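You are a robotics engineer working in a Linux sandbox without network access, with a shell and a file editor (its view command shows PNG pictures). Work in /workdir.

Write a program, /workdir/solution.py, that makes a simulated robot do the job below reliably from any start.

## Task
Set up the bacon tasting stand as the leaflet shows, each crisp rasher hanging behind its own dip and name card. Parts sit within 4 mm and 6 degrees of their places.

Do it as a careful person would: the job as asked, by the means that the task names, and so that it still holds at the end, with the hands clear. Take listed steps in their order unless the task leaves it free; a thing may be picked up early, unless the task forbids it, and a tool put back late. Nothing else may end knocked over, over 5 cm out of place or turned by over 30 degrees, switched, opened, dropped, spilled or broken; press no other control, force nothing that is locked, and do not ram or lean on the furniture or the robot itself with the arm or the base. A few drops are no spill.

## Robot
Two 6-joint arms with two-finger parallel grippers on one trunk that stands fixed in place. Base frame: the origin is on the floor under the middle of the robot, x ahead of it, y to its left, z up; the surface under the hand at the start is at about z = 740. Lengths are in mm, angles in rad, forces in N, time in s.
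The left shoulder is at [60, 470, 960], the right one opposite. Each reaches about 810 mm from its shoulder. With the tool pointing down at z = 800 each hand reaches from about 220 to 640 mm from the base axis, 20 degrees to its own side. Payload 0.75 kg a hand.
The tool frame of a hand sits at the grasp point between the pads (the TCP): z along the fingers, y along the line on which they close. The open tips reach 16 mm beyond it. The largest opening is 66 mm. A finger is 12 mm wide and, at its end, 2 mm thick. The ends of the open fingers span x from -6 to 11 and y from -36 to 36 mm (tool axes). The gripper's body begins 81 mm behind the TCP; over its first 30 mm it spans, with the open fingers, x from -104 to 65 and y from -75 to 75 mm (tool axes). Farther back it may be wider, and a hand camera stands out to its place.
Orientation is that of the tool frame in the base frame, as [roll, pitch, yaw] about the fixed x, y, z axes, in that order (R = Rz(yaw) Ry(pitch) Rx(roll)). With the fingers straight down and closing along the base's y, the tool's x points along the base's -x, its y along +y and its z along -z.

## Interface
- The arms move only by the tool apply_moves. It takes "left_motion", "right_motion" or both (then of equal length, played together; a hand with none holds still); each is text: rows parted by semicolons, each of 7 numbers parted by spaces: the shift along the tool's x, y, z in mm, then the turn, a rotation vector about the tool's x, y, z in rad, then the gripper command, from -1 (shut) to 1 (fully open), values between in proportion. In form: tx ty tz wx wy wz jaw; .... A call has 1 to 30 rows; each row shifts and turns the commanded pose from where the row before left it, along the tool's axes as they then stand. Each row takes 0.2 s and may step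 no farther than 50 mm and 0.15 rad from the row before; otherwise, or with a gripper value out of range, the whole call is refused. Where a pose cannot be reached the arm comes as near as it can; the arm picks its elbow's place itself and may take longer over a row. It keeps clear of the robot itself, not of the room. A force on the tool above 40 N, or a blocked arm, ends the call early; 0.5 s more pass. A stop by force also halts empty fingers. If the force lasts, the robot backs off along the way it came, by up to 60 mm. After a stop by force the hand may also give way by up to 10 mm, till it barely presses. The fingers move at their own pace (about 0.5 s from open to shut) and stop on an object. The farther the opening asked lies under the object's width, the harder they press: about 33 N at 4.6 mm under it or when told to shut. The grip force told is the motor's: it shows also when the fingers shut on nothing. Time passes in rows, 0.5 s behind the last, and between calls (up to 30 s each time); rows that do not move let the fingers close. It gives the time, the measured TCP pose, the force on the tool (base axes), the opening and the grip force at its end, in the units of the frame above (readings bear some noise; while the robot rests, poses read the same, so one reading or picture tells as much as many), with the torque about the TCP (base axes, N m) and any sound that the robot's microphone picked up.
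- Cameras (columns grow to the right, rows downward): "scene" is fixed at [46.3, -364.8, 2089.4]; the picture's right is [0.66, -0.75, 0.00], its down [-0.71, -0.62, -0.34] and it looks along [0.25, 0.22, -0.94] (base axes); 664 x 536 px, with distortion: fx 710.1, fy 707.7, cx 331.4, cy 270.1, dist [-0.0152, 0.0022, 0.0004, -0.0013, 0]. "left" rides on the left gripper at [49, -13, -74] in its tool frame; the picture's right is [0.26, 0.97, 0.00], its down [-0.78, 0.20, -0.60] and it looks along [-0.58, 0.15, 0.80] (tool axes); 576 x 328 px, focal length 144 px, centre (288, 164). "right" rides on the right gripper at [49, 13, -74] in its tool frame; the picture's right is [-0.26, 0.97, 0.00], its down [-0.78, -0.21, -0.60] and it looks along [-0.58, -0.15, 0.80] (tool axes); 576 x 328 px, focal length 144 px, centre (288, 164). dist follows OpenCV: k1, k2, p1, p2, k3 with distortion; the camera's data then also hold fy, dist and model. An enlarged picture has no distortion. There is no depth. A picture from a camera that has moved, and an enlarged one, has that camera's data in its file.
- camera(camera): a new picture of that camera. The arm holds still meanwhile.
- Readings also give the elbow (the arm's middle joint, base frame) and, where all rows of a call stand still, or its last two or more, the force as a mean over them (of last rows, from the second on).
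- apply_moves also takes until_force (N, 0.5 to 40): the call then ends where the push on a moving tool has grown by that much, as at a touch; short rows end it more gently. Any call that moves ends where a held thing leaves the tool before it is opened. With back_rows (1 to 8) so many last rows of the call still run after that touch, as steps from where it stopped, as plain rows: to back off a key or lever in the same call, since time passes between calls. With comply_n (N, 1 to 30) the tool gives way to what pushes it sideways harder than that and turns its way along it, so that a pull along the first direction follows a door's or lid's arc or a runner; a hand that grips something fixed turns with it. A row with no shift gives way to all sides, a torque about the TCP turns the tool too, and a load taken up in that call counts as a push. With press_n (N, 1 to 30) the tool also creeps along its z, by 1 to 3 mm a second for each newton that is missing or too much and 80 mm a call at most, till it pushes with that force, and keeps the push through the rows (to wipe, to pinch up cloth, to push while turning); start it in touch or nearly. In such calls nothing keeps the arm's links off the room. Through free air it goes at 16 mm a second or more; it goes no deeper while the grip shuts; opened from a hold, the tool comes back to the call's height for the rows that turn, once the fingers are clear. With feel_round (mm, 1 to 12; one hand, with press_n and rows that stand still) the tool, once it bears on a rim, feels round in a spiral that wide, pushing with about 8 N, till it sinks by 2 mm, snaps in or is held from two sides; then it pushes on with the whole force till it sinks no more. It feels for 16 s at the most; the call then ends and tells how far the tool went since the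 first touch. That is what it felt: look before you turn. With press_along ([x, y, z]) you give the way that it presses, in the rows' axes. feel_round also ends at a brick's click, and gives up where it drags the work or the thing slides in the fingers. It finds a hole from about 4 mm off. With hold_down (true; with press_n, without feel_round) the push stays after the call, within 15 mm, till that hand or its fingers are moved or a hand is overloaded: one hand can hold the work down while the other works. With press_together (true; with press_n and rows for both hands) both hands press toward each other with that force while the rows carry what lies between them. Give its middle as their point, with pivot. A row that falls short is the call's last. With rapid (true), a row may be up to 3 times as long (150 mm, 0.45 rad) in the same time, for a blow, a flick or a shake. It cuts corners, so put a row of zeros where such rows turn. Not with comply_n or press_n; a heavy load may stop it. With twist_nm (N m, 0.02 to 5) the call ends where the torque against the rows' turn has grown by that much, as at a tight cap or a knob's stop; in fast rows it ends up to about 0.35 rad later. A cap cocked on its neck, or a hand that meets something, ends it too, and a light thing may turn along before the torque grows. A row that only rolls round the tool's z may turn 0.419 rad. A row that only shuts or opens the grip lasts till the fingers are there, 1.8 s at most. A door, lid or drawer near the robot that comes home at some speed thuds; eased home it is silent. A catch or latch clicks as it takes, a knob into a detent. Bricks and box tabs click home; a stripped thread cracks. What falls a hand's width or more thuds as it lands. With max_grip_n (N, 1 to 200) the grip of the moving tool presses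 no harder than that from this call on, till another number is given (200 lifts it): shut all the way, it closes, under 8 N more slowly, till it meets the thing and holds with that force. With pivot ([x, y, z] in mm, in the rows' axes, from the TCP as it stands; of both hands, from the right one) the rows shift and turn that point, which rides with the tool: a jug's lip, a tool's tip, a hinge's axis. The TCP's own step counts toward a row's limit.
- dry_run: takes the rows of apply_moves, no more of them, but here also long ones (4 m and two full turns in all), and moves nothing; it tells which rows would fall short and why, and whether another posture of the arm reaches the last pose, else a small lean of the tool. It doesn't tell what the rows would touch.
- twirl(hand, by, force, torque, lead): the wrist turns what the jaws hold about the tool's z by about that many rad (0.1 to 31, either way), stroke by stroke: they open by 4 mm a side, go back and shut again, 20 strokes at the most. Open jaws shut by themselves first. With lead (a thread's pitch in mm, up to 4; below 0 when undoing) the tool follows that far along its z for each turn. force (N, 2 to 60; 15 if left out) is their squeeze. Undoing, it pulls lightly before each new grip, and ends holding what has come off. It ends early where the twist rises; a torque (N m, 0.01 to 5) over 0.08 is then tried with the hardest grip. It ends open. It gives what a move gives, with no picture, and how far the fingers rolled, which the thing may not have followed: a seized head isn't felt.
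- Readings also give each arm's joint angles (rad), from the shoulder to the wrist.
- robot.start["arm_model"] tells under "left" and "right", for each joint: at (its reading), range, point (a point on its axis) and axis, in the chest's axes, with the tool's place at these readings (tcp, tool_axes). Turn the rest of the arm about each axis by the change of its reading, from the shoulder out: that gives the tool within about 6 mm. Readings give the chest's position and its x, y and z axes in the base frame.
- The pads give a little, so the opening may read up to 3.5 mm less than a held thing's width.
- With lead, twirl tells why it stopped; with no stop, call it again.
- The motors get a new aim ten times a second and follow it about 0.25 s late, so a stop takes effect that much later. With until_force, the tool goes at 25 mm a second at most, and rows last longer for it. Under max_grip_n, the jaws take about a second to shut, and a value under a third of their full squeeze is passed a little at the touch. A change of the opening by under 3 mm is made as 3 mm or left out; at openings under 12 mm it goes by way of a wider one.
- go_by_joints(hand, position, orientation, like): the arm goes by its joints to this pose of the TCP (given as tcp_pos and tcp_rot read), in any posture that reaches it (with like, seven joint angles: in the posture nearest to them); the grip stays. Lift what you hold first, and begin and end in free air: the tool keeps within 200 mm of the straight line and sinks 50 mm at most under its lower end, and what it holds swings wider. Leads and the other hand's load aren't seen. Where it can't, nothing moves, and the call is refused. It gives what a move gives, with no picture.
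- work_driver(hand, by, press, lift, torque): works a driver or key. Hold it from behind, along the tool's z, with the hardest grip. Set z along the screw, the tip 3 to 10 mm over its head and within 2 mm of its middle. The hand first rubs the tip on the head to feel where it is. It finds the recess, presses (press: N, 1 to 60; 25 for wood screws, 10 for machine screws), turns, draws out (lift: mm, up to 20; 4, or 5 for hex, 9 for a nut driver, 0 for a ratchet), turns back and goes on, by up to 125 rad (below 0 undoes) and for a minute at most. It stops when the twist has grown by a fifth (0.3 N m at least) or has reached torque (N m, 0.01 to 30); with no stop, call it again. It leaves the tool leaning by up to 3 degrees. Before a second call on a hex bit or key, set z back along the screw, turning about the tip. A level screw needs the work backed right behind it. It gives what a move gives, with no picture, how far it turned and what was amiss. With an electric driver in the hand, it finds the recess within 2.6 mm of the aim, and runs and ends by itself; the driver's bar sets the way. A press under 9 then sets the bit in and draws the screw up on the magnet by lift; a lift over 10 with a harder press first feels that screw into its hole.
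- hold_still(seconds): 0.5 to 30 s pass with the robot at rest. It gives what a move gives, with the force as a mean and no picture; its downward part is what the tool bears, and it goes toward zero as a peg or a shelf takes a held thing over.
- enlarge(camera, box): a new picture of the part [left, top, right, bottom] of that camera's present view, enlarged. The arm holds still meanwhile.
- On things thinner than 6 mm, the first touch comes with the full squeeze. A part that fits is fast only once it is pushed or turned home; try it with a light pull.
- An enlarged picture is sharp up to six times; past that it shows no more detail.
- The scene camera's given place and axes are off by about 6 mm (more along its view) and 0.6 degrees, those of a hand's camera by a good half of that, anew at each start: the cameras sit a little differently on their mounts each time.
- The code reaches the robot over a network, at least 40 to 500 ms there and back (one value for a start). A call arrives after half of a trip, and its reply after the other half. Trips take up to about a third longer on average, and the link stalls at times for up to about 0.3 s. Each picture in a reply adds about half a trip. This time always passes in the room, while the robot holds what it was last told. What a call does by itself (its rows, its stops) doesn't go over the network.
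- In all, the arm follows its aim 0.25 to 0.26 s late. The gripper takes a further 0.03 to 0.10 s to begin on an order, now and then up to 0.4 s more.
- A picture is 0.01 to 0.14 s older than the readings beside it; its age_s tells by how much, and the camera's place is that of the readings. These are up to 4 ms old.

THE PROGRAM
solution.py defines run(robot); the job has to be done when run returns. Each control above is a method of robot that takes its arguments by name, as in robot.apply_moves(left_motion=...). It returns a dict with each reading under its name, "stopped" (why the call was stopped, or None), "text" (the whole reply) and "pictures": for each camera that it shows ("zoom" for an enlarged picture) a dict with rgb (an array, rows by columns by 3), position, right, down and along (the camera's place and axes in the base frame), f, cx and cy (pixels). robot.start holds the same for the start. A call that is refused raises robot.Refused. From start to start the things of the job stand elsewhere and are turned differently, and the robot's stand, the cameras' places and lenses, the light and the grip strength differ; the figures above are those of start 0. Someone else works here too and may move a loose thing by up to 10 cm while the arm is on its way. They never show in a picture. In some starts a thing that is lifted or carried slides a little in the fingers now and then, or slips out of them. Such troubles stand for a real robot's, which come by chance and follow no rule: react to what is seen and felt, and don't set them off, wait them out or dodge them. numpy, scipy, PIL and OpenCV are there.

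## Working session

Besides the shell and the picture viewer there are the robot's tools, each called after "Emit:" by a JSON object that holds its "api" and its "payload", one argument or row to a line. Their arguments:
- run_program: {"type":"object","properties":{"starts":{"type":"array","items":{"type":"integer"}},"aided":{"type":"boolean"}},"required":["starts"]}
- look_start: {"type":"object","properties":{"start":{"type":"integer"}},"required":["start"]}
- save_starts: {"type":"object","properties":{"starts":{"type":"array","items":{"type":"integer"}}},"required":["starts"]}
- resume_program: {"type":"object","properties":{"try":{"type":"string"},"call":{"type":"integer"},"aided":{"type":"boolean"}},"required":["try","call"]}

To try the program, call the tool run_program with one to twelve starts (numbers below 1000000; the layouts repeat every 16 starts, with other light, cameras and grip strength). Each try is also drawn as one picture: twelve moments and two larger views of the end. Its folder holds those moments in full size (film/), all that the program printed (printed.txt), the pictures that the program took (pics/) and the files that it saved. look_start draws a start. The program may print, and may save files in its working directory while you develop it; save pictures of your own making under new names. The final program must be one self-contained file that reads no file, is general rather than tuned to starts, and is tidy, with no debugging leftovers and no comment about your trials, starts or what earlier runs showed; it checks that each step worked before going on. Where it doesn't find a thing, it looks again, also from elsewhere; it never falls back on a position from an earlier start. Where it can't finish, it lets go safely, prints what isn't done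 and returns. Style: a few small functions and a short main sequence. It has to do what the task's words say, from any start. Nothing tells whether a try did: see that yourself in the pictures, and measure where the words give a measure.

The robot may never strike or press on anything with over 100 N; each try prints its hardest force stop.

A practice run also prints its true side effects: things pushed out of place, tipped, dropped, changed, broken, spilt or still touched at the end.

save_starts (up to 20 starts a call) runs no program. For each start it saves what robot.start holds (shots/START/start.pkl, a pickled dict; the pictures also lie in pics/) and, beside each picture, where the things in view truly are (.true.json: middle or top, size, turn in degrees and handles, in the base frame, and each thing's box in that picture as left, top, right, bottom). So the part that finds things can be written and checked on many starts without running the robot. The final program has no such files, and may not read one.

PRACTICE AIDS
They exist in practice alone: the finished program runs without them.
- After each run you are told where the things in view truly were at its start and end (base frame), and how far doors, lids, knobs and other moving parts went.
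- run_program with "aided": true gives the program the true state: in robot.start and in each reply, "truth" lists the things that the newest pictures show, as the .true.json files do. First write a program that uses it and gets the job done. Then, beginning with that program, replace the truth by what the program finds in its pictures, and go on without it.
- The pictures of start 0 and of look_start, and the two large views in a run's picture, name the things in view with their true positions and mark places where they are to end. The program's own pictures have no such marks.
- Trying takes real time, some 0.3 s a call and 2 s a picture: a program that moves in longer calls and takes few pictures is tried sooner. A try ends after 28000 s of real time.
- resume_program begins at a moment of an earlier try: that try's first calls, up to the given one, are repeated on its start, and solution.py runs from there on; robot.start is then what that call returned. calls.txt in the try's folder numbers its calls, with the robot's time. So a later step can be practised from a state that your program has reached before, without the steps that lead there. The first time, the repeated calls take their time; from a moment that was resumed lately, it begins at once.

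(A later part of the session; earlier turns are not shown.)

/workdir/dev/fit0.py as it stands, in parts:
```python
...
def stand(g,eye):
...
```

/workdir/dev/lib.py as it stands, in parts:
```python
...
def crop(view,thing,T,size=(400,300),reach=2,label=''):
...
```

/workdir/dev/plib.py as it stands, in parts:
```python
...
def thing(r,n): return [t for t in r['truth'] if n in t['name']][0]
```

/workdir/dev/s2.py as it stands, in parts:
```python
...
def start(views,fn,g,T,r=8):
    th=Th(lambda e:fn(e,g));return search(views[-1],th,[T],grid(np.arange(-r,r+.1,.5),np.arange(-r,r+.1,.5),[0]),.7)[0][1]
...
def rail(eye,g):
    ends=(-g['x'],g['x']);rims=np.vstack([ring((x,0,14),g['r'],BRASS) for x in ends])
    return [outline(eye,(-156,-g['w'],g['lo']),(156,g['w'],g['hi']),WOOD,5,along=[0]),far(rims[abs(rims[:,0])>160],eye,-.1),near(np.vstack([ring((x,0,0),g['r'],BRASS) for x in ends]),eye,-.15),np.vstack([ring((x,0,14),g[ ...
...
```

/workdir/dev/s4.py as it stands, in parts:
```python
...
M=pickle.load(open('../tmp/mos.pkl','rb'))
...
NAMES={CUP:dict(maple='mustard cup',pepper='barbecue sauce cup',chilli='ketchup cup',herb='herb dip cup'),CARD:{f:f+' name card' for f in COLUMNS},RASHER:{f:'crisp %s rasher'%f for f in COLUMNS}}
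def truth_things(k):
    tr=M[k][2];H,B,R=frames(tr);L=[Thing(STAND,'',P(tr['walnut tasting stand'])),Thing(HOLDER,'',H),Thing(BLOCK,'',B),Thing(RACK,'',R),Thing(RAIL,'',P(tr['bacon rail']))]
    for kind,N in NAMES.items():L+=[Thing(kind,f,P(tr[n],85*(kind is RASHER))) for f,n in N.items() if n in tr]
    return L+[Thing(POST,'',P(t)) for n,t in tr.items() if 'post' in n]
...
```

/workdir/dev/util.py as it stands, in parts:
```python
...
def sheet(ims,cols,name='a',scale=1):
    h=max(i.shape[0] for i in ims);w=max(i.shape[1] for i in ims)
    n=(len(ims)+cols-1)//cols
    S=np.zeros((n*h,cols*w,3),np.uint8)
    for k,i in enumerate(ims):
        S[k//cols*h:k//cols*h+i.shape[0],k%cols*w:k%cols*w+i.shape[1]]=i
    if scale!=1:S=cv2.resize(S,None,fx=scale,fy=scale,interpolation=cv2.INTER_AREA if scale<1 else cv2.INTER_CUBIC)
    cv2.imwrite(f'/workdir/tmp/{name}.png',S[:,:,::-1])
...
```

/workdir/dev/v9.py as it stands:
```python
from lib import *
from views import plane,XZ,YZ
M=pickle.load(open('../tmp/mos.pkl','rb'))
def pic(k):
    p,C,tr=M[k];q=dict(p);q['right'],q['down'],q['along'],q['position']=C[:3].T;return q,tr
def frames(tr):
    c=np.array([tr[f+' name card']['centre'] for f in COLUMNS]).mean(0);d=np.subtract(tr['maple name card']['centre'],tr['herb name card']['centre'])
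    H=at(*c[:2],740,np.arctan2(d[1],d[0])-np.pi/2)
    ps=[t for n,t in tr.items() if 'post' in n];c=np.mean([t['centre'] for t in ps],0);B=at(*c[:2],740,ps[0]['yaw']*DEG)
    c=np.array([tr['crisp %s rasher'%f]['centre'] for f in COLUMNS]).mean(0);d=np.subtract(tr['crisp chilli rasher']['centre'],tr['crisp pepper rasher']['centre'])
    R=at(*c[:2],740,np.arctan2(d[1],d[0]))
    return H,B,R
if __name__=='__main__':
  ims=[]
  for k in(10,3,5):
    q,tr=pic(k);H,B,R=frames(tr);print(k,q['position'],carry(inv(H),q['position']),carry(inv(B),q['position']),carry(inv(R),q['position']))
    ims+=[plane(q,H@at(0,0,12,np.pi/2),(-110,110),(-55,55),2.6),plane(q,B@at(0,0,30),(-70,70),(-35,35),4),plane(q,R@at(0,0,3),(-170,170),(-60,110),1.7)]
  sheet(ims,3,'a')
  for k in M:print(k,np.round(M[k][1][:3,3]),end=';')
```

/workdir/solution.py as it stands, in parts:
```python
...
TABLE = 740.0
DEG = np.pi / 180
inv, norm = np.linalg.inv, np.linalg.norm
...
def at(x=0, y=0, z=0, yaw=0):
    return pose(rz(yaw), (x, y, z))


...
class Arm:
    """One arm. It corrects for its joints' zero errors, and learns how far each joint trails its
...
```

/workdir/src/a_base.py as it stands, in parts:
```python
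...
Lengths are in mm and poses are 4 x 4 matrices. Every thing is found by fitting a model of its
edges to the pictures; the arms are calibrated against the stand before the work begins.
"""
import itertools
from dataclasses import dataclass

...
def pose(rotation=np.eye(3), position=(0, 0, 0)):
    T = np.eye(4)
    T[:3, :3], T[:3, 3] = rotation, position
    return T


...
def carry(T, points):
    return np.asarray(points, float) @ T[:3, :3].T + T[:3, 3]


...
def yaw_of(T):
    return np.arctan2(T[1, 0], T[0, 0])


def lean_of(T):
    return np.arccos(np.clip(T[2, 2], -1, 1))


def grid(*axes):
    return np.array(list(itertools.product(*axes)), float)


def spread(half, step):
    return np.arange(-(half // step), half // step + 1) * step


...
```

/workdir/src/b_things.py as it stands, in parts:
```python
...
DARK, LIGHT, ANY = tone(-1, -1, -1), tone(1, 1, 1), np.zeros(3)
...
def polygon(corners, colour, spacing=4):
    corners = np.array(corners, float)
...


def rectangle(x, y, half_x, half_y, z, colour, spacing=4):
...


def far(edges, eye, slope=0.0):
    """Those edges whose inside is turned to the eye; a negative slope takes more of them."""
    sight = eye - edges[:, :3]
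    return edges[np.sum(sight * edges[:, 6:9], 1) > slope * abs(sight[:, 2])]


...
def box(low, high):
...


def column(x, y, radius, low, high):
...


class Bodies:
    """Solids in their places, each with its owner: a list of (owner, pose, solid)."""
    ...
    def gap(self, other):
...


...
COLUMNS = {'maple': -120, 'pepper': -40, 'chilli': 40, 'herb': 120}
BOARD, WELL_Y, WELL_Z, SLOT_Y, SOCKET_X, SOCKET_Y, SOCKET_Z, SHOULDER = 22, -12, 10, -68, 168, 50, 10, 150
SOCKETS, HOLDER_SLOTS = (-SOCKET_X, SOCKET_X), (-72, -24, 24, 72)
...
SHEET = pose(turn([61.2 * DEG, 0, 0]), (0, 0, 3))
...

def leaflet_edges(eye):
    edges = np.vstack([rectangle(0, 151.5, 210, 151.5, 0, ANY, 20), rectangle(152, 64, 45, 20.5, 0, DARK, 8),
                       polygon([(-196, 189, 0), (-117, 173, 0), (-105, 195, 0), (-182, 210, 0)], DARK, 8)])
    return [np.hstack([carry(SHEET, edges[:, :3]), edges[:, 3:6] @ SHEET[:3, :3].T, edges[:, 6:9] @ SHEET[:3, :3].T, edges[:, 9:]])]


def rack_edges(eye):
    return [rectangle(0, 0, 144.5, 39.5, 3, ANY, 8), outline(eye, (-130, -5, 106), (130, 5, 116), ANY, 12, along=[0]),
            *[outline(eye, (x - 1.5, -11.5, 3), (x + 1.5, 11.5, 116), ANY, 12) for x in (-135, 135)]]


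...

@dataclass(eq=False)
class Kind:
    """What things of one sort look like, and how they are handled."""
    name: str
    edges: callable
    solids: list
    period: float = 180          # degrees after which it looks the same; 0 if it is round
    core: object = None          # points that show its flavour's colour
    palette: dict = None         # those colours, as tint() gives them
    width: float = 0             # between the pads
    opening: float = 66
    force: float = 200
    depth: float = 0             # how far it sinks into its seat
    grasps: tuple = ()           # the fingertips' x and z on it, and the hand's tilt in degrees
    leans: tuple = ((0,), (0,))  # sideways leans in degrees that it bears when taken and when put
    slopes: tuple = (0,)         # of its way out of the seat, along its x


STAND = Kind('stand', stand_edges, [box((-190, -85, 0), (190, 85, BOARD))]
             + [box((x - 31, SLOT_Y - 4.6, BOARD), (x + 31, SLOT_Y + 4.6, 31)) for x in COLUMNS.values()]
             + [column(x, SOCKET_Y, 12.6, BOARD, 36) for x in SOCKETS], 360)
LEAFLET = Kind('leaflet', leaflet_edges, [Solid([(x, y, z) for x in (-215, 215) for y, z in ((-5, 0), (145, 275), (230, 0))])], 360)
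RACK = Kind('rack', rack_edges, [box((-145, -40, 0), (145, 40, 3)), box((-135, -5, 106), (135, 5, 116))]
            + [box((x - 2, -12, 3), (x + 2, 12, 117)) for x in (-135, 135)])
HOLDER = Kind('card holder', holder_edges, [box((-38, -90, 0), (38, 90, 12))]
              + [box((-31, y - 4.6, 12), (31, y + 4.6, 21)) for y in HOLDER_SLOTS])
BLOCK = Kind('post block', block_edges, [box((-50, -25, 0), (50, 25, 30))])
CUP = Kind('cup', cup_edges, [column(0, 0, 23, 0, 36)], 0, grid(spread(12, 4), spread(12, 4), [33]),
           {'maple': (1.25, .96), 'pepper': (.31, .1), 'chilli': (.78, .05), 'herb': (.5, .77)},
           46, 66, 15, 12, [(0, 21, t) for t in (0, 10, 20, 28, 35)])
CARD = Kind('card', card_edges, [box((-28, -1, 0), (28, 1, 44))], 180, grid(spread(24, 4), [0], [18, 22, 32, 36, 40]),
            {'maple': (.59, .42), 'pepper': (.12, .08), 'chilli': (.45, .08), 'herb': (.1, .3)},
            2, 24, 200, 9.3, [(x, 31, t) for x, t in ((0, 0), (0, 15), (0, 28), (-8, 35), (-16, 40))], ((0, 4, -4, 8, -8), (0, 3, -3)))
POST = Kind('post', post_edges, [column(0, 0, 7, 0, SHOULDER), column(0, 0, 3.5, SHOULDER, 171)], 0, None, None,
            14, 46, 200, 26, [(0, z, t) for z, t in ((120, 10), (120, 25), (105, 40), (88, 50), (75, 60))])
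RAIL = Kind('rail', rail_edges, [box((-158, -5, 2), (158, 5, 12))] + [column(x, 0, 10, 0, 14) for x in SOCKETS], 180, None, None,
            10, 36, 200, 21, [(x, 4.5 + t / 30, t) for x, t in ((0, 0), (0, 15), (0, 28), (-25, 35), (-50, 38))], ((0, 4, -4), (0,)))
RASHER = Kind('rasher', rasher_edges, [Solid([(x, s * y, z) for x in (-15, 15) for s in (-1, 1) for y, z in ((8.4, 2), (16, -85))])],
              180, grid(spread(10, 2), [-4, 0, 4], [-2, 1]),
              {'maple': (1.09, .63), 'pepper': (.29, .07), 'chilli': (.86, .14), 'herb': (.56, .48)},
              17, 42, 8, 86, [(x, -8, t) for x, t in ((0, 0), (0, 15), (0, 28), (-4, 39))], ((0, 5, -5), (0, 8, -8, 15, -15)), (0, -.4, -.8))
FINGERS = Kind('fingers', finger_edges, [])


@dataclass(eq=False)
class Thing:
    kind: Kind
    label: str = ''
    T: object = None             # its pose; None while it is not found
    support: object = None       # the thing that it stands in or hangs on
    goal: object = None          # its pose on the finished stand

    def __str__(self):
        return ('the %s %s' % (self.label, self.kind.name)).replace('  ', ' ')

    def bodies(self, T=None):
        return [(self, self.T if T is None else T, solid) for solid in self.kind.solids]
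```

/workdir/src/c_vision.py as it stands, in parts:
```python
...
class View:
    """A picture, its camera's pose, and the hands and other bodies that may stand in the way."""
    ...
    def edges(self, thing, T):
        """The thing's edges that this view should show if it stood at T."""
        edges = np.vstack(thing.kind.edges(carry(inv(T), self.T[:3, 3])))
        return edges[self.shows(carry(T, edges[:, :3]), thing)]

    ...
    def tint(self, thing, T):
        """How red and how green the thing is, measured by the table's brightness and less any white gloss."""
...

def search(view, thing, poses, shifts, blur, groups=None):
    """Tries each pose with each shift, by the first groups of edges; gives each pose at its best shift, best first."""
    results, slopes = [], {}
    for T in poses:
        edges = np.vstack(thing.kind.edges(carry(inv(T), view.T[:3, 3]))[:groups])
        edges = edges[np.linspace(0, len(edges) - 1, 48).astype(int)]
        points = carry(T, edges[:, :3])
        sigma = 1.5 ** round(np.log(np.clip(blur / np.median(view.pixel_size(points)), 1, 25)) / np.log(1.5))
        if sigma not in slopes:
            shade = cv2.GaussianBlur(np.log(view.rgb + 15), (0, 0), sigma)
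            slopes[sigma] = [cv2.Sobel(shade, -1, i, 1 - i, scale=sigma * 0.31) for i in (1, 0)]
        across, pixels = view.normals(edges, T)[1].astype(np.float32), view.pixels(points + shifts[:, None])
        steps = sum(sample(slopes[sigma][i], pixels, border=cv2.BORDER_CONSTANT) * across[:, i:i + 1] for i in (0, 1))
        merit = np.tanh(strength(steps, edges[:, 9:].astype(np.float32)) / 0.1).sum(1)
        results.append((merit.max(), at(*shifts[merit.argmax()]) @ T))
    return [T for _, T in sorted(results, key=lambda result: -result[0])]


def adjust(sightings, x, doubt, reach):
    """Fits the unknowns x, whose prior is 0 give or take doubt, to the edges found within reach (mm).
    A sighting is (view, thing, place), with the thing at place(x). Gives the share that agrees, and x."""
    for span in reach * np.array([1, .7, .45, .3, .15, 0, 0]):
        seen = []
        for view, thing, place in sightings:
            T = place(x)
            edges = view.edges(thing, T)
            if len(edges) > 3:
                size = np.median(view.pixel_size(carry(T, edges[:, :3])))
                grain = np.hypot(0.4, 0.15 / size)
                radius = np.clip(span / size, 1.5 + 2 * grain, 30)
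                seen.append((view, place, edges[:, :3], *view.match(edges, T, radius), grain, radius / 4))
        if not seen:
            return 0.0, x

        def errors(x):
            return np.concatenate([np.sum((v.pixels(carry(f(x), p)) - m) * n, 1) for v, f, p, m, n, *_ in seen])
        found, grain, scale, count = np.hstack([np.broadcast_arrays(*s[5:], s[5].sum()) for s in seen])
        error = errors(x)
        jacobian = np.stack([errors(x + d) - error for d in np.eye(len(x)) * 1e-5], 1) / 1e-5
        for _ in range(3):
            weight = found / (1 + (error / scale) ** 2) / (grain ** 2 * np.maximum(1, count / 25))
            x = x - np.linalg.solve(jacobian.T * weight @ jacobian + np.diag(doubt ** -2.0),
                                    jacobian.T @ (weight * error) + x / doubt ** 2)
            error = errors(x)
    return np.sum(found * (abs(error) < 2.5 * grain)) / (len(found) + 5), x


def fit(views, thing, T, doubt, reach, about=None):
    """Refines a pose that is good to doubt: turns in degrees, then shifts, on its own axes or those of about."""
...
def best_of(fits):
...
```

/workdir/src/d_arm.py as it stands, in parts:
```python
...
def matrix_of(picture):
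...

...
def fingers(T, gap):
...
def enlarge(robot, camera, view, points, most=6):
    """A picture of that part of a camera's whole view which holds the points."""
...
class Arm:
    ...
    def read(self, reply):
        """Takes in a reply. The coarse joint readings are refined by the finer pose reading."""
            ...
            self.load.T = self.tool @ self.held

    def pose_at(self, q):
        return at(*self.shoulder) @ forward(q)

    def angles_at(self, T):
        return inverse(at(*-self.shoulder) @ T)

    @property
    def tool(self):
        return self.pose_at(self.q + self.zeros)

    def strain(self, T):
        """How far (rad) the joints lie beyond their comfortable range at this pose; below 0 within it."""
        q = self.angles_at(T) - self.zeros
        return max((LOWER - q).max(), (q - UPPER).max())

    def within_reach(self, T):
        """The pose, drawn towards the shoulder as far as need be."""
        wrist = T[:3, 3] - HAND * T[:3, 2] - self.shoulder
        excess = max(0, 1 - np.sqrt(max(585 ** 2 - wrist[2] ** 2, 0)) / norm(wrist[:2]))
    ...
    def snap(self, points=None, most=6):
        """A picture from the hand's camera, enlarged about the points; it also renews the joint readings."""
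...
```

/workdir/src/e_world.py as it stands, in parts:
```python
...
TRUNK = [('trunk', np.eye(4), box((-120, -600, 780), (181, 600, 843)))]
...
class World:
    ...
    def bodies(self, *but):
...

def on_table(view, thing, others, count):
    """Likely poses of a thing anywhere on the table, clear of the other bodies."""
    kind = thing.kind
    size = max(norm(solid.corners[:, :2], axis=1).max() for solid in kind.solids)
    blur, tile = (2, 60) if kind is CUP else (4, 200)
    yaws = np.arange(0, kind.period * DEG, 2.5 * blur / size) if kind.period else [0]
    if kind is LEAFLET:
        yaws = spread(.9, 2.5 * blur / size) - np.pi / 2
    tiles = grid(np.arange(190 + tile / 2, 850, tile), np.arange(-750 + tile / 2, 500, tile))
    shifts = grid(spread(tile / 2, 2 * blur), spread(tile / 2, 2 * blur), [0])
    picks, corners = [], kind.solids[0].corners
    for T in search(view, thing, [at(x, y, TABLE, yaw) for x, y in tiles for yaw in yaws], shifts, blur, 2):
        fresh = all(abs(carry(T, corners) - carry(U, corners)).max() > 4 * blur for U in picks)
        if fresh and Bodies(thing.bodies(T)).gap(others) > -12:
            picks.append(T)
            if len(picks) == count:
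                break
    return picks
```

View /workdir/tmp/a.png

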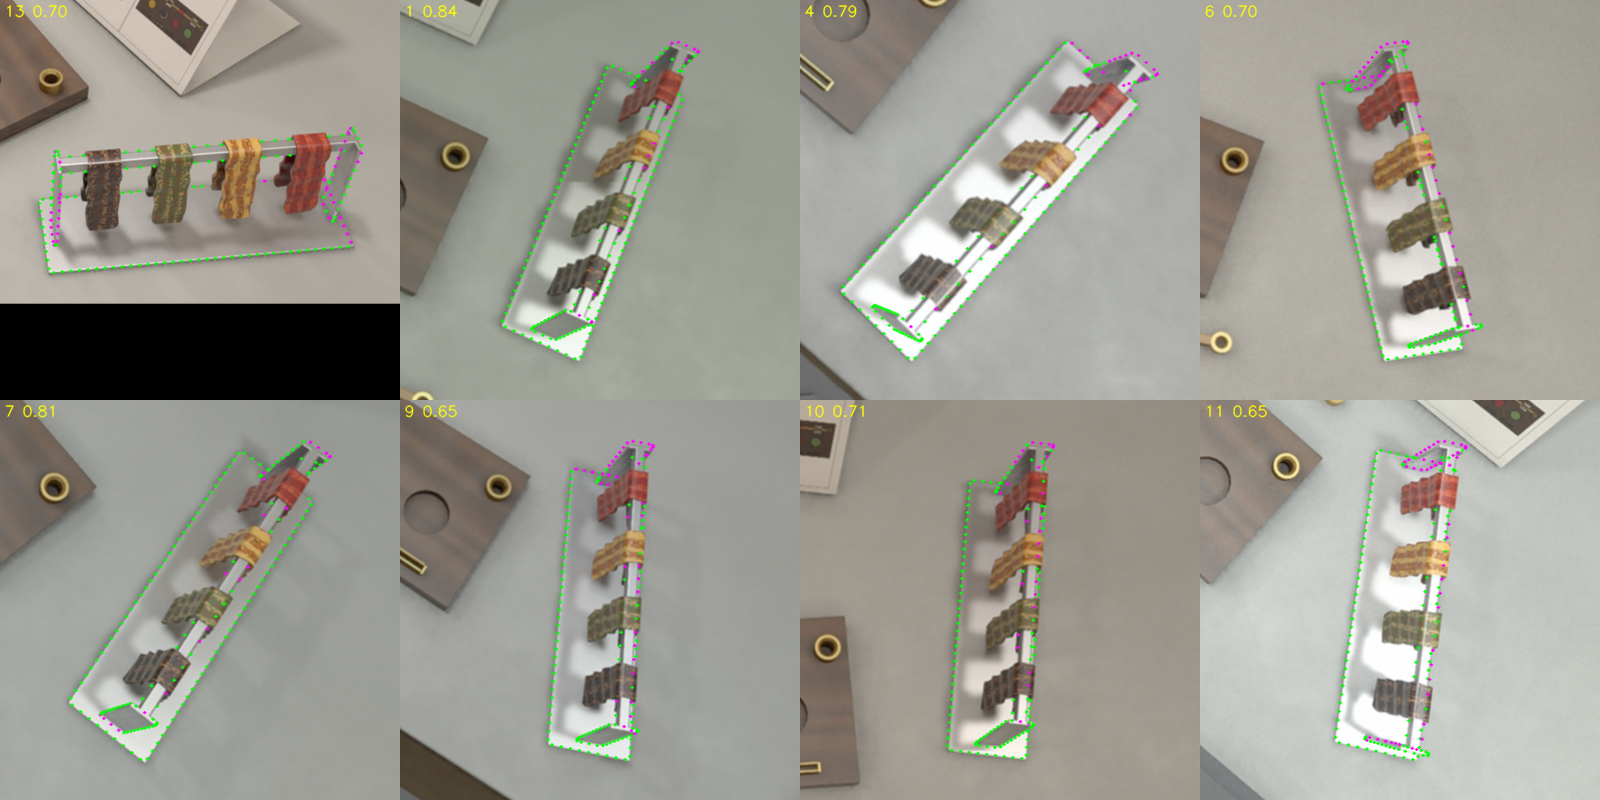

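```bash
cd /workdir; python - <<'E'
p='src/b_things.py';s=open(p).read()
s=s.replace('''def far(edges, eye, slope=0.0):''','''def moved(edges, T):
    return np.hstack([carry(T, edges[:, :3]), edges[:, 3:6] @ T[:3, :3].T, edges[:, 6:9] @ T[:3, :3].T, edges[:, 9:]])


def far(edges, eye, slope=0.0):''')
a=s.index('def leaflet_edges');b=s.index('def rack_edges')
s=s[:a]+'''def leaflet_edges(eye):
    return [moved(edges, SHEET) for edges in (rectangle(0, 151.5, 210, 151.5, 0, ANY, 20), rectangle(152, 64, 45, 20.5, 0, DARK, 8),
                                              polygon([(-196, 189, 0), (-117, 173, 0), (-105, 195, 0), (-182, 210, 0)], DARK, 8))]


'''+s[b:]
s=s.replace('''    slopes: tuple = (0,)         # of its way out of the seat, along its x
''','''    slopes: tuple = (0,)         # of its way out of the seat, along its x

    def seen_from(self, eye, T):
        return np.vstack(self.edges(carry(inv(T), eye)))
''')
s=s.replace('''FINGERS = Kind('fingers', finger_edges, [])
''','''FINGERS = Kind('fingers', finger_edges, [])
STORES = {CARD: (HOLDER, [at(0, y, 12) for y in HOLDER_SLOTS]), POST: (BLOCK, [at(x, 0, 4) for x in (-27, 27)]),
          RASHER: (RACK, [at(x, 0, 116) for x in (-93, -31, 31, 93)])}
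''')
open(p,'w').write(s)
p='src/c_vision.py';s=open(p).read()
s=s.replace("edges = np.vstack(thing.kind.edges(carry(inv(T), self.T[:3, 3])))","edges = thing.kind.seen_from(self.T[:3, 3], T)")
a=s.index('def search(');b=s.index("        points = carry(T, edges[:, :3])\n        sigma")
s=s[:a]+'''def search(view, kind, poses, shifts, blur):
    """Tries each pose with each shift, a store with its parts in it; gives each pose at its best shift, best first."""
    results, slopes, eye = [], {}, view.T[:3, 3]
    contents = [(part, seat) for part, (store, seats) in STORES.items() if store is kind for seat in seats]
    for T in poses:
        edges = np.vstack([kind.seen_from(eye, T)] + [moved(part.seen_from(eye, T @ seat)[::2], seat) for part, seat in contents])
        edges = edges[np.linspace(0, len(edges) - 1, 64).astype(int)]
'''+s[b:]
open(p,'w').write(s)
p='src/e_world.py';s=open(p).read()
a=s.index('def on_table(')
s=s[:a]+'''def size_of(kind):
    return max(norm(solid.corners[:, :2], axis=1).max() for solid in kind.solids)


def nearby(view, kind, T, reach, blur=1.5):
    """The likeliest pose within reach of T, at the same height."""
    yaws = spread(min(reach / size_of(kind), .5), 2.5 * blur / size_of(kind)) if kind.period else [0]
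    return search(view, kind, [T @ at(yaw=yaw) for yaw in yaws], grid(spread(reach, 1.5 * blur), spread(reach, 1.5 * blur), [0]), blur)[0]


def on_table(view, kind, others, count):
    """Likely poses of a thing anywhere on the table, clear of the other bodies."""
    blur, tile, picks, corners = 1.7 + size_of(kind) / 45, 60 if kind is CUP else 220, [], kind.solids[0].corners
    step = 2.5 * blur / size_of(kind)
    yaws = spread(.9, step) - np.pi / 2 if kind is LEAFLET else np.arange(0, max(kind.period * DEG, step), step)
    tiles = grid(np.arange(190 + tile / 2, 850, tile), np.arange(-720 + tile / 2, 500, tile))
    shifts = grid(spread(tile / 2 + blur, 2 * blur), spread(tile / 2 + blur, 2 * blur), [0])
    for T in search(view, kind, [at(x, y, TABLE, yaw) for x, y in tiles for yaw in yaws], shifts, blur):
        fresh = all(abs(carry(T, corners) - carry(U, corners)).max() > 5 * blur for U in picks)
        if fresh and Bodies(Thing(kind).bodies(T)).gap(others) > -12:
            picks.append(T)
            if len(picks) == count:
                break
    return [nearby(view, kind, T, 5 * blur, 2) for T in picks]
'''
open(p,'w').write(s)
E
cd dev; cat > t2.py <<'E'
from s4 import *
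import sys
for k in M:
    if len(sys.argv)>1 and k%2!=int(sys.argv[1]):continue
    L=truth_things(k);v=View(M[k][0],matrix_of(M[k][0]));D=matrix_of(M[k][0])@inv(M[k][1]);known=[]
    for t in L:t.T=D@t.T
    msg=''
    for t in [L[0],Thing(LEAFLET),L[1],L[2],L[4],L[5],L[3]]:
        t0=time.time();c=on_table(v,t.kind,Bodies(TRUNK+[b for u in known for b in u.bodies()]),10);t1=time.time()-t0
        f=[fit([v],t,T,(.5,.5,2,4,4,3),4) for T in c]
        if t.T is None:
            t.T=best_of(f)[1];msg+=' leaf %s'%(np.round([a for a,_ in f][:3],2))
        else:
            ok=lambda T,u:norm((T-u.T)[:2,3])<10 and (not t.kind.period or abs(np.sin((yaw_of(T)-yaw_of(u.T))*180/t.kind.period))<.05)
            r=[['%d:%.2f'%(i,s) for i,(s,T) in enumerate(f) if ok(T,u)][:1] for u in L if u.kind is t.kind]
            bad=max([s for s,T in f if not any(ok(T,u) for u in L if u.kind is t.kind)]+[0])
            msg+=' | %s %s (%.2f) %.0fs'%(t.kind.name[:5],' '.join(x[0] if x else 'NO' for x in r),bad,t1)
        known.append(t)
    print(k,msg,flush=True)
E
export OMP_NUM_THREADS=1 OPENBLAS_NUM_THREADS=1; python t2.py 0 & python t2.py 1; wait
```

```text
0  | stand 2:0.99 (0.55) 5s leaf [0.83 0.29 0.25] | card  0:0.68 (0.49) 4s | post  0:0.86 (0.38) 6s | rail 3:0.96 (0.44) 3s | cup 0:0.88 3:0.89 1:0.86 2:0.88 (0.30) 1s | rack 0:0.77 (0.31) 4s
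13  | stand 0:0.90 (0.21) 7s leaf [0.83 0.27 0.28] | card  0:0.57 (0.28) 7s | post  0:0.82 (0.66) 7s | rail 0:0.95 (0.50) 4s | cup 0:0.73 1:0.75 2:0.78 NO (0.37) 1s | rack 0:0.65 (0.36) 7s
2  | stand 0:0.98 (0.31) 6s leaf [0.81 0.18 0.17] | card  0:0.65 (0.53) 7s | post  0:0.92 (0.33) 7s | rail 2:0.95 (0.38) 3s | cup 0:0.88 3:0.87 2:0.88 1:0.89 (0.36) 1s | rack 0:0.79 (0.46) 4s
1  | stand 0:0.99 (0.52) 6s leaf [0.81 0.66 0.22] | card  0:0.79 (0.43) 5s | post  0:0.87 (0.62) 5s | rail 0:0.96 (0.62) 3s | cup 0:0.91 2:0.89 3:0.91 1:0.90 (0.30) 1s | rack 0:0.81 (0.34) 4s
4  | stand 0:0.98 (0.40) 5s leaf [0.8  0.26 0.27] | card  0:0.72 (0.54) 4s | post  0:0.91 (0.43) 5s | rail 2:0.94 (0.53) 3s | cup 1:0.90 3:0.87 0:0.86 2:0.87 (0.23) 1s | rack 0:0.80 (0.43) 5s
3  | stand 3:0.98 (0.33) 5s leaf [0.79 0.18 0.19] | card  0:0.74 (0.41) 5s | post  0:0.91 (0.38) 5s | rail 0:0.98 (0.56) 3s | cup 1:0.90 0:0.91 3:0.87 2:0.91 (0.32) 1s | rack 0:0.73 (0.46) 4s
6  | stand 0:0.99 (0.43) 5s leaf [0.85 0.14 0.25] | card  0:0.63 (0.22) 5s | post  0:0.89 (0.37) 5s | rail 4:0.94 (0.54) 3s | cup 2:0.81 1:0.86 NO 0:0.89 (0.38) 1s | rack 0:0.74 (0.41) 4s
5  | stand 0:0.98 (0.39) 5s leaf [0.82 0.19 0.82] | card  0:0.82 (0.50) 4s | post  0:0.72 (0.28) 5s | rail NO (0.57) 4s | cup 0:0.89 1:0.90 3:0.88 2:0.88 (0.30) 1s | rack 0:0.79 (0.26) 4s
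8  | stand 0:0.87 (0.35) 6s leaf [0.82 0.22 0.25] | card  0:0.80 (0.43) 4s | post  0:0.88 (0.72) 5s | rail 3:0.95 (0.54) 3s | cup 0:0.88 2:0.89 1:0.89 3:0.91 (0.35) 1s | rack 0:0.78 (0.32) 4s
7  | stand 0:0.99 (0.21) 5s leaf [0.78 0.26 0.19] | card  0:0.81 (0.38) 5s | post  0:0.86 (0.34) 5s | rail 4:0.97 (0.53) 3s | cup 0:0.85 3:0.87 1:0.86 2:0.87 (0.33) 1s | rack 0:0.78 (0.23) 5s
10  | stand 1:0.99 (0.25) 4s leaf [0.85 0.2  0.19] | card  0:0.83 (0.21) 5s | post  0:0.90 (0.75) 5s | rail 0:0.86 (0.39) 3s | cup 1:0.89 3:0.89 2:0.90 0:0.86 (0.33) 1s | rack 0:0.70 (0.39) 4s
9  | stand 0:0.96 (0.36) 6s leaf [0.83 0.16 0.2 ] | card  0:0.61 (0.47) 4s | post  0:0.88 (0.32) 5s | rail 0:0.97 (0.40) 3s | cup 3:0.87 2:0.86 1:0.85 0:0.85 (0.30) 1s | rack 0:0.61 (0.42) 4s
12  | stand 1:0.99 (0.22) 5s leaf [0.79 0.18 0.3 ] | card  0:0.74 (0.55) 4s | post  0:0.92 (0.25) 5s | rail 3:0.84 (0.66) 3s | cup 0:0.88 1:0.89 8:0.89 2:0.90 (0.33) 1s | rack 0:0.49 (0.39) 4s
11  | stand 2:0.93 (0.27) 6s leaf [0.64 0.3  0.22] | card  6:0.18 (0.49) 5s | post  0:0.73 (0.32) 5s | rail 0:0.87 (0.58) 3s | cup 0:0.91 1:0.88 2:0.86 3:0.88 (0.44) 1s | rack 0:0.60 (0.38) 4s
```

```bash
cd /workdir/dev; cat > v13.py <<'E'
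from s4 import *
ims=[]
for k,i in ((6,7),(11,1),(12,3),(5,4),(13,1),(9,1)):
    L=truth_things(k);v=View(M[k][0],M[k][1],[],[b for t in L for b in t.bodies()]);t=L[i];s,T=fit([v],t,t.T,RESTING,4);ims.append(crop(v,t,T,(440,440),label='%d %.2f'%(k,s)));print(k,t,(M[k][1]-matrix_of(M[k][0]))[:3,3],t.T[:3,3])
sheet(ims,3)
E
python v13.py
```

```text
6 the chilli cup [ 2.01  6.91 -5.27] [248. 202. 740.]
11 the card holder [ -0.86  -3.98 -18.67] [365.5  111.75 740.  ]
12 the rack [ 2.19 -6.16  5.22] [ 354.5 -574.5  740. ]
5 the rail [ -4.12   5.41 -11.79] [ 257. -144.  740.]
13 the card holder [ -2.05 -14.33   5.65] [481. 194. 740.]
9 the card holder [-6.05 -1.99  3.87] [578.  199.5 740. ]
```

View /workdir/tmp/a.png

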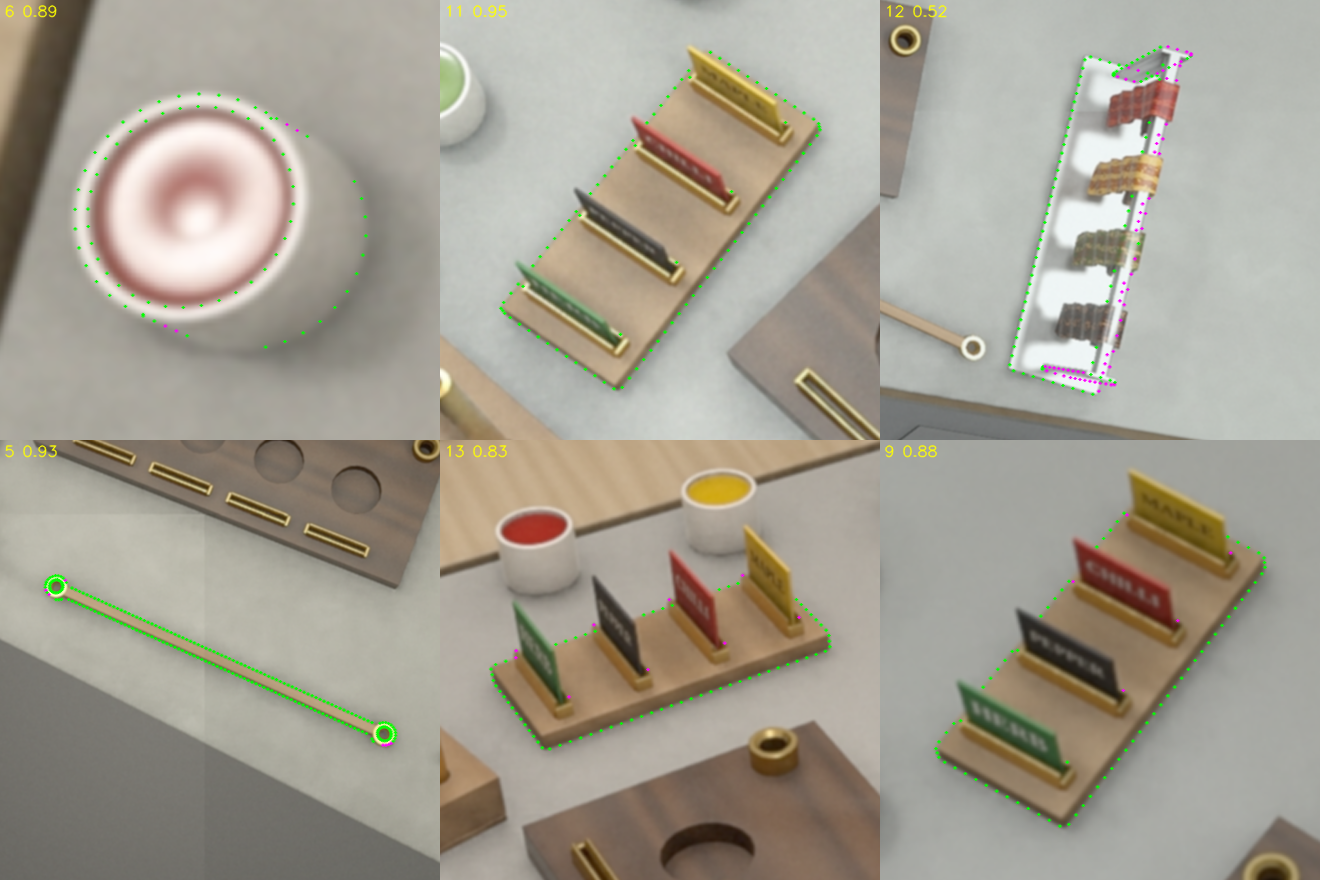

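```bash
cd /workdir; python - <<'E'
p='src/a_base.py';s=open(p).read()
s=s.replace('from dataclasses import dataclass','from dataclasses import dataclass, replace')
open(p,'w').write(s)
p='src/b_things.py';s=open(p).read()
s=s.replace('''    solids: list
    period: float = 180 ''','''    solids: list
    blur: float = 2              # how coarsely the table may be searched for it
    period: float = 180 ''')
s=s.replace("for x in SOCKETS], 360)\nLEAFLET","for x in SOCKETS], 6.5, 360)\nLEAFLET")
s=s.replace("(230, 0))])], 360)","(230, 0))])], 8, 360)")
s=s.replace("for x in (-135, 135)])\nHOLDER","for x in (-135, 135)], 4.5)\nHOLDER")
s=s.replace("for y in HOLDER_SLOTS])\nBLOCK","for y in HOLDER_SLOTS], 4)\nBLOCK")
s=s.replace("[box((-50, -25, 0), (50, 25, 30))])","[box((-50, -25, 0), (50, 25, 30))], 3.5)")
s=s.replace("[column(0, 0, 23, 0, 36)], 0, grid","[column(0, 0, 23, 0, 36)], 1.4, 0, grid")
s=s.replace("(28, 1, 44))], 180, grid","(28, 1, 44))], 2, 180, grid")
s=s.replace("SHOULDER, 171)], 0, None","SHOULDER, 171)], 2, 0, None")
s=s.replace("for x in SOCKETS], 180, None, None","for x in SOCKETS], 3.5, 180, None, None")
s=s.replace("              180, grid(spread(10, 2)","              2, 180, grid(spread(10, 2)")
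s=s.replace('''    def seen_from(self, eye, T):''','''    @property
    def radius(self):
        return max(norm(solid.corners[:, :2], axis=1).max() for solid in self.solids)

    def seen_from(self, eye, T):''')
a=s.index('@dataclass(eq=False)\nclass Thing')
s=s[:a]+'''class Thing:
    """One thing: its pose T, the thing that it stands in or hangs on, and its pose on the finished stand."""

    def __init__(self, kind, label='', goal=None):
        self.kind, self.label, self.goal = kind, label, goal
        self.T, self.support, self.lost = np.eye(4), None, True

    def __str__(self):
        return ('the %s %s' % (self.label, self.kind.name)).replace('  ', ' ')

    @property
    def known(self):
        return not self.lost and (self.support is None or self.support.known)

    def bodies(self, T=None):
        return [(self, self.T if T is None else T, solid) for solid in self.kind.solids]
'''
a=s.index('STORES = {');b=s.index('class Thing')
s=s[:a]+'\n\n'+s[b:]
open(p,'w').write(s)
p='src/c_vision.py';s=open(p).read()
a=s.index('def search(');b=s.index("        points = carry(T, edges[:, :3])\n        sigma")
s=s[:a]+'''def search(view, kind, poses, shifts, blur):
    """Tries each pose with each shift; gives each pose at its best shift, best first."""
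    results, slopes = [], {}
    for T in poses:
        edges = kind.seen_from(view.T[:3, 3], T)
        edges = edges[np.linspace(0, len(edges) - 1, 64).astype(int)]
'''+s[b:]
s=s.replace('''def adjust(''','''def nearby(view, kind, T, reach, blur=1.5):
    """The likeliest pose within reach of T, at the same height."""
    yaws = spread(min(reach / kind.radius, .5), 2.5 * blur / kind.radius) if kind.period else [0]
    steps = spread(reach, 1.5 * blur)
    return search(view, kind, [T @ at(yaw=yaw) for yaw in yaws], grid(steps, steps, [0]), blur)[0]


def on_table(view, kind, others, count):
    """Likely poses anywhere on the table, clear of the other bodies."""
    blur, tile, picks, corners = kind.blur, 220 if kind.period else 60, [], kind.solids[0].corners
    step, steps = 2.5 * blur / kind.radius, spread(tile / 2 + blur, 2 * blur)
    yaws = spread(.9, step) - np.pi / 2 if kind is LEAFLET else np.arange(0, max(kind.period * DEG, step), step)
    tiles = grid(np.arange(190 + tile / 2, 850, tile), np.arange(-720 + tile / 2, 500, tile))
    for T in search(view, kind, [at(x, y, TABLE, yaw) for x, y in tiles for yaw in yaws], grid(steps, steps, [0]), blur):
        fresh = all(abs(carry(T, corners) - carry(U, corners)).max() > 16 + 4 * blur for U in picks)
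        if fresh and Bodies(Thing(kind).bodies(T)).gap(others) > -12:
            picks.append(T)
            if len(picks) == count:
                break
    return [nearby(view, kind, T, 5 * blur, min(blur, 2)) for T in picks]


def adjust(''')
open(p,'w').write(s)
E
cat > src/e_world.py <<'E'


# ---------------------------------------------------------------- the table and what is on it

TABLE_TOP = [('table', np.eye(4), box((100, -1200, 0), (1400, 1200, TABLE)))]
TRUNK = [('trunk', np.eye(4), box((-120, -600, 780), (181, 600, 843)))]
RESTING, SEATED = (.5, .5, 3, 5, 5, 2), (1.5, 1.5, 1.5, 2.5, 2.5, 1)
RAIL_Z = SOCKET_Z + SHOULDER


class World:
    def __init__(self, robot):
        self.robot, self.arms = robot, [Arm(robot, 'left'), Arm(robot, 'right')]
        self.scene_lens = robot.start['pictures']['scene']
        self.scene_pose = matrix_of(self.scene_lens)
        self.fixtures = [Thing(kind) for kind in (STAND, LEAFLET, HOLDER, BLOCK, RACK)]
        self.stand, _, holder, block, rack = self.fixtures
        self.rail = Thing(RAIL, goal=at(0, SOCKET_Y, RAIL_Z))
        cups, cards, rashers = ([Thing(kind, flavour, at(x, y, z)) for flavour, x in COLUMNS.items()] for kind, y, z in
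                                ((CUP, WELL_Y, WELL_Z), (CARD, SLOT_Y, BOARD), (RASHER, SOCKET_Y, RAIL_Z + 12)))
        posts = [Thing(POST, label, at(x, SOCKET_Y, SOCKET_Z)) for label, x in zip(('first', 'second'), SOCKETS)]
        self.steps = [cups, cards, posts, [self.rail], rashers]
        self.parts = sum(self.steps, [])
        self.things = self.fixtures + self.parts
        self.stores = {CARD: [(holder, at(0, y, 12)) for y in HOLDER_SLOTS], POST: [(block, at(x, 0, 4)) for x in (-27, 27)],
                       RASHER: [(rack, at(x, 0, 116)) for x in (-93, -31, 31, 93)]}
        for step in (cards, posts, rashers):
            for part, seat in zip(step, self.stores[step[0].kind]):
                part.support, part.T, part.lost = *seat, step is not posts

    def bodies(self, *but):
        return TRUNK + [body for thing in self.things if thing.known and thing not in but for body in thing.bodies()]

    def obstacles(self, *but):
        return Bodies(self.bodies(*but) + TABLE_TOP)

    def shift(self, thing, T):
        """Gives a thing a new pose; what it bears goes along."""
        for part in self.parts:
            if part.support is thing:
                self.shift(part, T @ inv(thing.T) @ part.T)
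        thing.T, thing.lost = T, thing.lost

    def goal_seat(self, part):
        """The part's place as (support, pose on it)."""
        if part.kind is RASHER:
            return self.rail, at(carry(inv(self.rail.T) @ self.stand.T, part.goal[:3, 3])[0], 0, 12)
        return self.stand, part.goal

    def free_seats(self, kind):
        """The places that are made for this kind of part and hold none."""
        ready = kind is not RASHER or self.is_placed(self.rail, 8)
        seats = [self.goal_seat(part) for part in self.parts if part.kind is kind and ready] + self.stores.get(kind, [])
        return [(support, seat) for support, seat in seats if support.known and not any(
            part.known and part.kind is kind and norm((part.T - support.T @ seat)[:3, 3]) < 20 for part in self.parts)]

    def is_placed(self, part, within=3.0):
        off = inv(self.stand.T @ part.goal) @ part.T
        square = not part.kind.period or abs(np.sin(yaw_of(off))) < 5 * DEG
        return part.known and self.stand.known and norm(off[:3, 3]) < within and lean_of(off) < 5 * DEG and square

    def laden(self, thing):
        """A stand-in for a thing together with the parts that it bears."""
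        load = [(part.kind, inv(thing.T) @ part.T) for part in self.parts if part.support is thing]

        def edges(eye):
            return thing.kind.edges(eye) + [moved(kind.seen_from(eye, seat)[::2], seat) for kind, seat in load]
        return Thing(replace(thing.kind, edges=edges)) if load else thing

    def look(self, arm, points=None, most=6):
        picture = arm.snap(points, most)
        return View(picture, arm.tool @ arm.mount, fingers(arm.tool, arm.gap), self.bodies())

    def overview(self):
        """The scene camera's view, put together from four enlarged quarters."""
        height, width = self.scene_lens['rgb'].shape[:2]
        rgb, first = np.zeros((2 * height, 2 * width, 3), np.uint8), None
        for x, y in grid((0, width), (0, height)).astype(int).tolist():
            tile = self.robot.enlarge(camera='scene', box=[x // 2, y // 2, (x + width) // 2, (y + height) // 2])['pictures']['zoom']
            first = first or tile
            s = first['f'] / tile['f']
            shift = [first[c] - .5 - s * (tile[c] - .5) - corner for c, corner in (('cx', x), ('cy', y))]
            rgb[y:y + height, x:x + width] = cv2.warpAffine(tile['rgb'], np.c_[s * np.eye(2), shift], (width, height),
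                                                            flags=cv2.INTER_CUBIC, borderMode=cv2.BORDER_REPLICATE)
        return View(dict(first, rgb=rgb), self.scene_pose, bodies=self.bodies())


def discord(view, thing, T):
    """How far the colour at pose T is from that of the thing's flavour."""
    return norm(view.tint(thing, T) - thing.kind.palette[thing.label]) if thing.kind.palette else 0.0


def gone(view, thing):
    """Whether the view shows the thing's place without the thing."""
    if len(view.edges(thing, thing.T)) < 0.4 * len(thing.kind.seen_from(view.T[:3, 3], thing.T)):
        return False
    share, T = fit([view], thing, thing.T, RESTING, 4)
    return share < 0.45 or norm((T - thing.T)[:3, 3]) > 6 or discord(view, thing, T) > 0.35


def spot(world, view, things):
    """Looks in a view for lost things of one kind, in the seats for them and on the table."""
    kind, model, finds = things[0].kind, world.laden(things[0]), []
    view.bodies = Bodies(view.hands + world.bodies())
    tries = [(*fit([view], model, support.T @ seat, SEATED, 3), support) for support, seat in world.free_seats(kind)]
    if kind not in world.stores:
        tries += [(*fit([view], model, T, RESTING, 4), None) for T in on_table(view, model.kind, Bodies(world.bodies()), 6 + 2 * len(things))]
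    for share, T, support in sorted(tries, key=lambda find: -find[0]):
        if share > (0.6 if model is things[0] and kind not in world.stores else 0.35) and all(norm((T - U)[:3, 3]) > 20 for U, _ in finds):
            finds.append((T, support))
    finds = finds[:None if kind.palette else len(things)]
    costs = np.array([[discord(view, thing, T) for T, _ in finds] for thing in things])
    for i, j in zip(*linear_sum_assignment(np.minimum(costs, 0.35))):
        if costs[i, j] < 0.35:
            world.shift(things[i], finds[j][0])
            things[i].support, things[i].lost = finds[j][1], False


def survey(world, view, things):
    """Checks that what stood on the table is still there, and looks for what is lost."""
    for thing in [thing for thing in things if thing.known and not thing.support and gone(view, thing)]:
        thing.lost = True
    for kind in dict.fromkeys(thing.kind for thing in things):
        wanted = [thing for thing in things if thing.kind is kind and thing.lost]
        if wanted:
            spot(world, view, wanted)
E
sed -i 's/thing.T, thing.lost = T, thing.lost/thing.T = T/' src/e_world.py
cd dev; python - <<'E'
s=open('s4.py').read()
s=s.replace("def truth_things(k):","def TT(kind,label,T):\n    t=Thing(kind,label);t.T=T;t.lost=False;return t\ndef truth_things(k):").replace("[Thing(","[TT(").replace(",Thing(",",TT(")
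open('s4.py','w').write(s)
E
cat > t_survey.py <<'E'
from s4 import *
import sys
class Rob:
    def __init__(s,k):s.start=pickle.load(open(f'../shots/{k}/start.pkl','rb'))
for k in M:
    if str(k) not in sys.argv[1:]:continue
    w=World(Rob(k));rng=np.random.default_rng(k);v=View(M[k][0],at(*rng.normal(0,1.5,3))@M[k][1]);t0=time.time();survey(w,v,w.things);t1=time.time()-t0
    L=truth_things(k);msg=''
    for t in w.things:
        if not t.known:msg+=' MISSING '+str(t);continue
        c=[norm((t.T-u.T)[:3,3]) for u in L if u.kind is t.kind and (u.label==t.label or t.kind is POST)]
        if c and min(c)>6:msg+=' %s off %.0f'%(t,min(c))
    v.bodies=Bodies(w.bodies())
    print(k,'%.1fs'%t1,msg,'gone:',[str(t) for t in w.things if t.known and not t.support and gone(v,t)],'discord %.2f'%max(discord(v,t,t.T) for t in w.things if t.known),flush=True)
    pickle.dump(w.fixtures[1].T,open('../tmp/leaf%d.pkl'%k,'wb'))
E
export OMP_NUM_THREADS=1 OPENBLAS_NUM_THREADS=1; python t_survey.py 0 1 2 3 4 5 6 & python t_survey.py 7 8 9 10 11 12 13; wait
```

```text
0 27.5s  gone: [] discord 0.13
13 31.1s  the pepper cup off 6 MISSING the herb cup the maple rasher off 6 gone: [] discord 0.08
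1 28.4s  gone: [] discord 0.13
7 29.6s  gone: [] discord 0.10
2 29.0s  the card holder off 55 the maple card off 361 the pepper card off 7 the chilli card off 8 MISSING the herb card gone: [] discord 0.16
8 33.6s  the card holder off 10 the maple card off 8 the pepper card off 11 the chilli card off 9 the herb card off 10 the second post off 6 gone: ['the card holder'] discord 0.10
3 34.7s  the rack off 7 the maple rasher off 7 the pepper rasher off 7 the chilli rasher off 7 the herb rasher off 7 gone: [] discord 0.17
9 31.5s  the card holder off 8 the pepper card off 8 the chilli card off 9 the herb card off 8 gone: ['the card holder'] discord 0.13
10 29.4s  the card holder off 6 the maple card off 279 the pepper card off 41 the chilli card off 45 the herb card off 41 gone: [] discord 0.24
4 40.2s  the maple card off 221 gone: [] discord 0.09
5 28.6s  gone: [] discord 0.13
11 35.5s  the card holder off 9 the maple card off 184 the pepper card off 12 the chilli card off 9 the herb card off 308 gone: ['the card holder'] discord 0.33
6 29.0s  the chilli cup off 6 the maple card off 6 MISSING the pepper card the herb card off 46 gone: [] discord 0.21
12 31.2s  the card holder off 8 the maple card off 104 MISSING the pepper card the chilli card off 9 the herb card off 285 gone: ['the card holder'] discord 0.30
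```

```bash
cd /workdir; python - <<'E'
p='src/e_world.py';s=open(p).read()
a=s.index('    def laden(');b=s.index('    def look(')
s=s[:a]+'''    def riders(self, thing):
        """The parts that a thing bears, each with its pose on it."""
        return [(part, inv(thing.T) @ part.T) for part in self.parts if part.support is thing]

'''+s[b:]
s=s.replace('''        for part in self.parts:
            if part.support is thing:
                self.shift(part, T @ inv(thing.T) @ part.T)
''','''        for part, seat in self.riders(thing):
            self.shift(part, T @ seat)
''')
a=s.index('def spot(');b=s.index('def survey(')
s=s[:a]+'''def appraise(world, view, thing, T):
    """Fits a thing on the table and then what it bears; gives a share for them all, and its pose."""
    riders = world.riders(thing)
    view.bodies = Bodies(view.hands + world.bodies() + [body for part, seat in riders for body in part.bodies(T @ seat)])
    share, T = fit([view], thing, T, RESTING, 4)
    borne = [fit([view], part, T @ seat, SEATED, 3)[0] for part, seat in riders]
    return (2 * share + np.mean(borne or share)) / 3, T


def spot(world, view, things):
    """Looks in a view for lost things of one kind, in the seats for them and on the table."""
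    first, kind, finds = things[0], things[0].kind, []

    def laden(eye):
        return kind.edges(eye) + [moved(part.kind.seen_from(eye, seat)[::2], seat) for part, seat in world.riders(first)]
    view.bodies = Bodies(view.hands + world.bodies())
    tries = [(*fit([view], first, support.T @ seat, SEATED, 3), support) for support, seat in world.free_seats(kind)]
    if kind not in world.stores:
        places = on_table(view, replace(kind, edges=laden), Bodies(world.bodies()), 6 + 2 * len(things))
        tries += [(*appraise(world, view, first, T), None) for T in places]
    for share, T, support in sorted(tries, key=lambda find: -find[0]):
        if share > (0.35 if kind in world.stores else 0.52) and all(norm((T - U)[:3, 3]) > 20 for U, _ in finds):
            finds.append((T, support))
    finds = finds[:None if kind.palette else len(things)]
    costs = np.array([[discord(view, thing, T) + 0.1 * (support is not thing.support) for T, support in finds] for thing in things])
    for i, j in zip(*linear_sum_assignment(np.minimum(costs, 0.4))):
        if costs[i, j] < 0.4:
            world.shift(things[i], finds[j][0])
            things[i].support, things[i].lost = finds[j][1], False


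'''+s[b:]
open(p,'w').write(s)
E
cd dev; export OMP_NUM_THREADS=1 OPENBLAS_NUM_THREADS=1; python t_survey.py 0 1 2 3 4 5 6 & python t_survey.py 7 8 9 10 11 12 13; wait
```

```text
0 32.6s  gone: [] discord 0.13
13 38.3s  the pepper cup off 6 MISSING the herb cup the maple rasher off 7 the chilli rasher off 7 gone: [] discord 0.08
1 33.0s  gone: [] discord 0.13
7 33.3s  gone: [] discord 0.10
2 34.0s  the maple rasher off 6 the chilli rasher off 6 gone: [] discord 0.17
8 32.4s  the second post off 6 gone: [] discord 0.10
3 38.8s  the rack off 8 the maple rasher off 9 the pepper rasher off 8 the chilli rasher off 9 the herb rasher off 8 gone: [] discord 0.17
9 45.1s  gone: [] discord 0.13
4 45.9s  the chilli rasher off 6 gone: [] discord 0.12
10 47.2s  the card holder off 6 the pepper card off 7 the chilli card off 7 MISSING the herb card gone: [] discord 0.15
5 40.6s  gone: [] discord 0.13
11 45.9s  gone: [] discord 0.23
6 45.5s  the post block off 6 the chilli cup off 6 the first post off 6 gone: [] discord 0.21
12 44.6s  the card holder off 8 the maple card off 104 MISSING the pepper card the chilli card off 9 MISSING the herb card gone: [] discord 0.27
```

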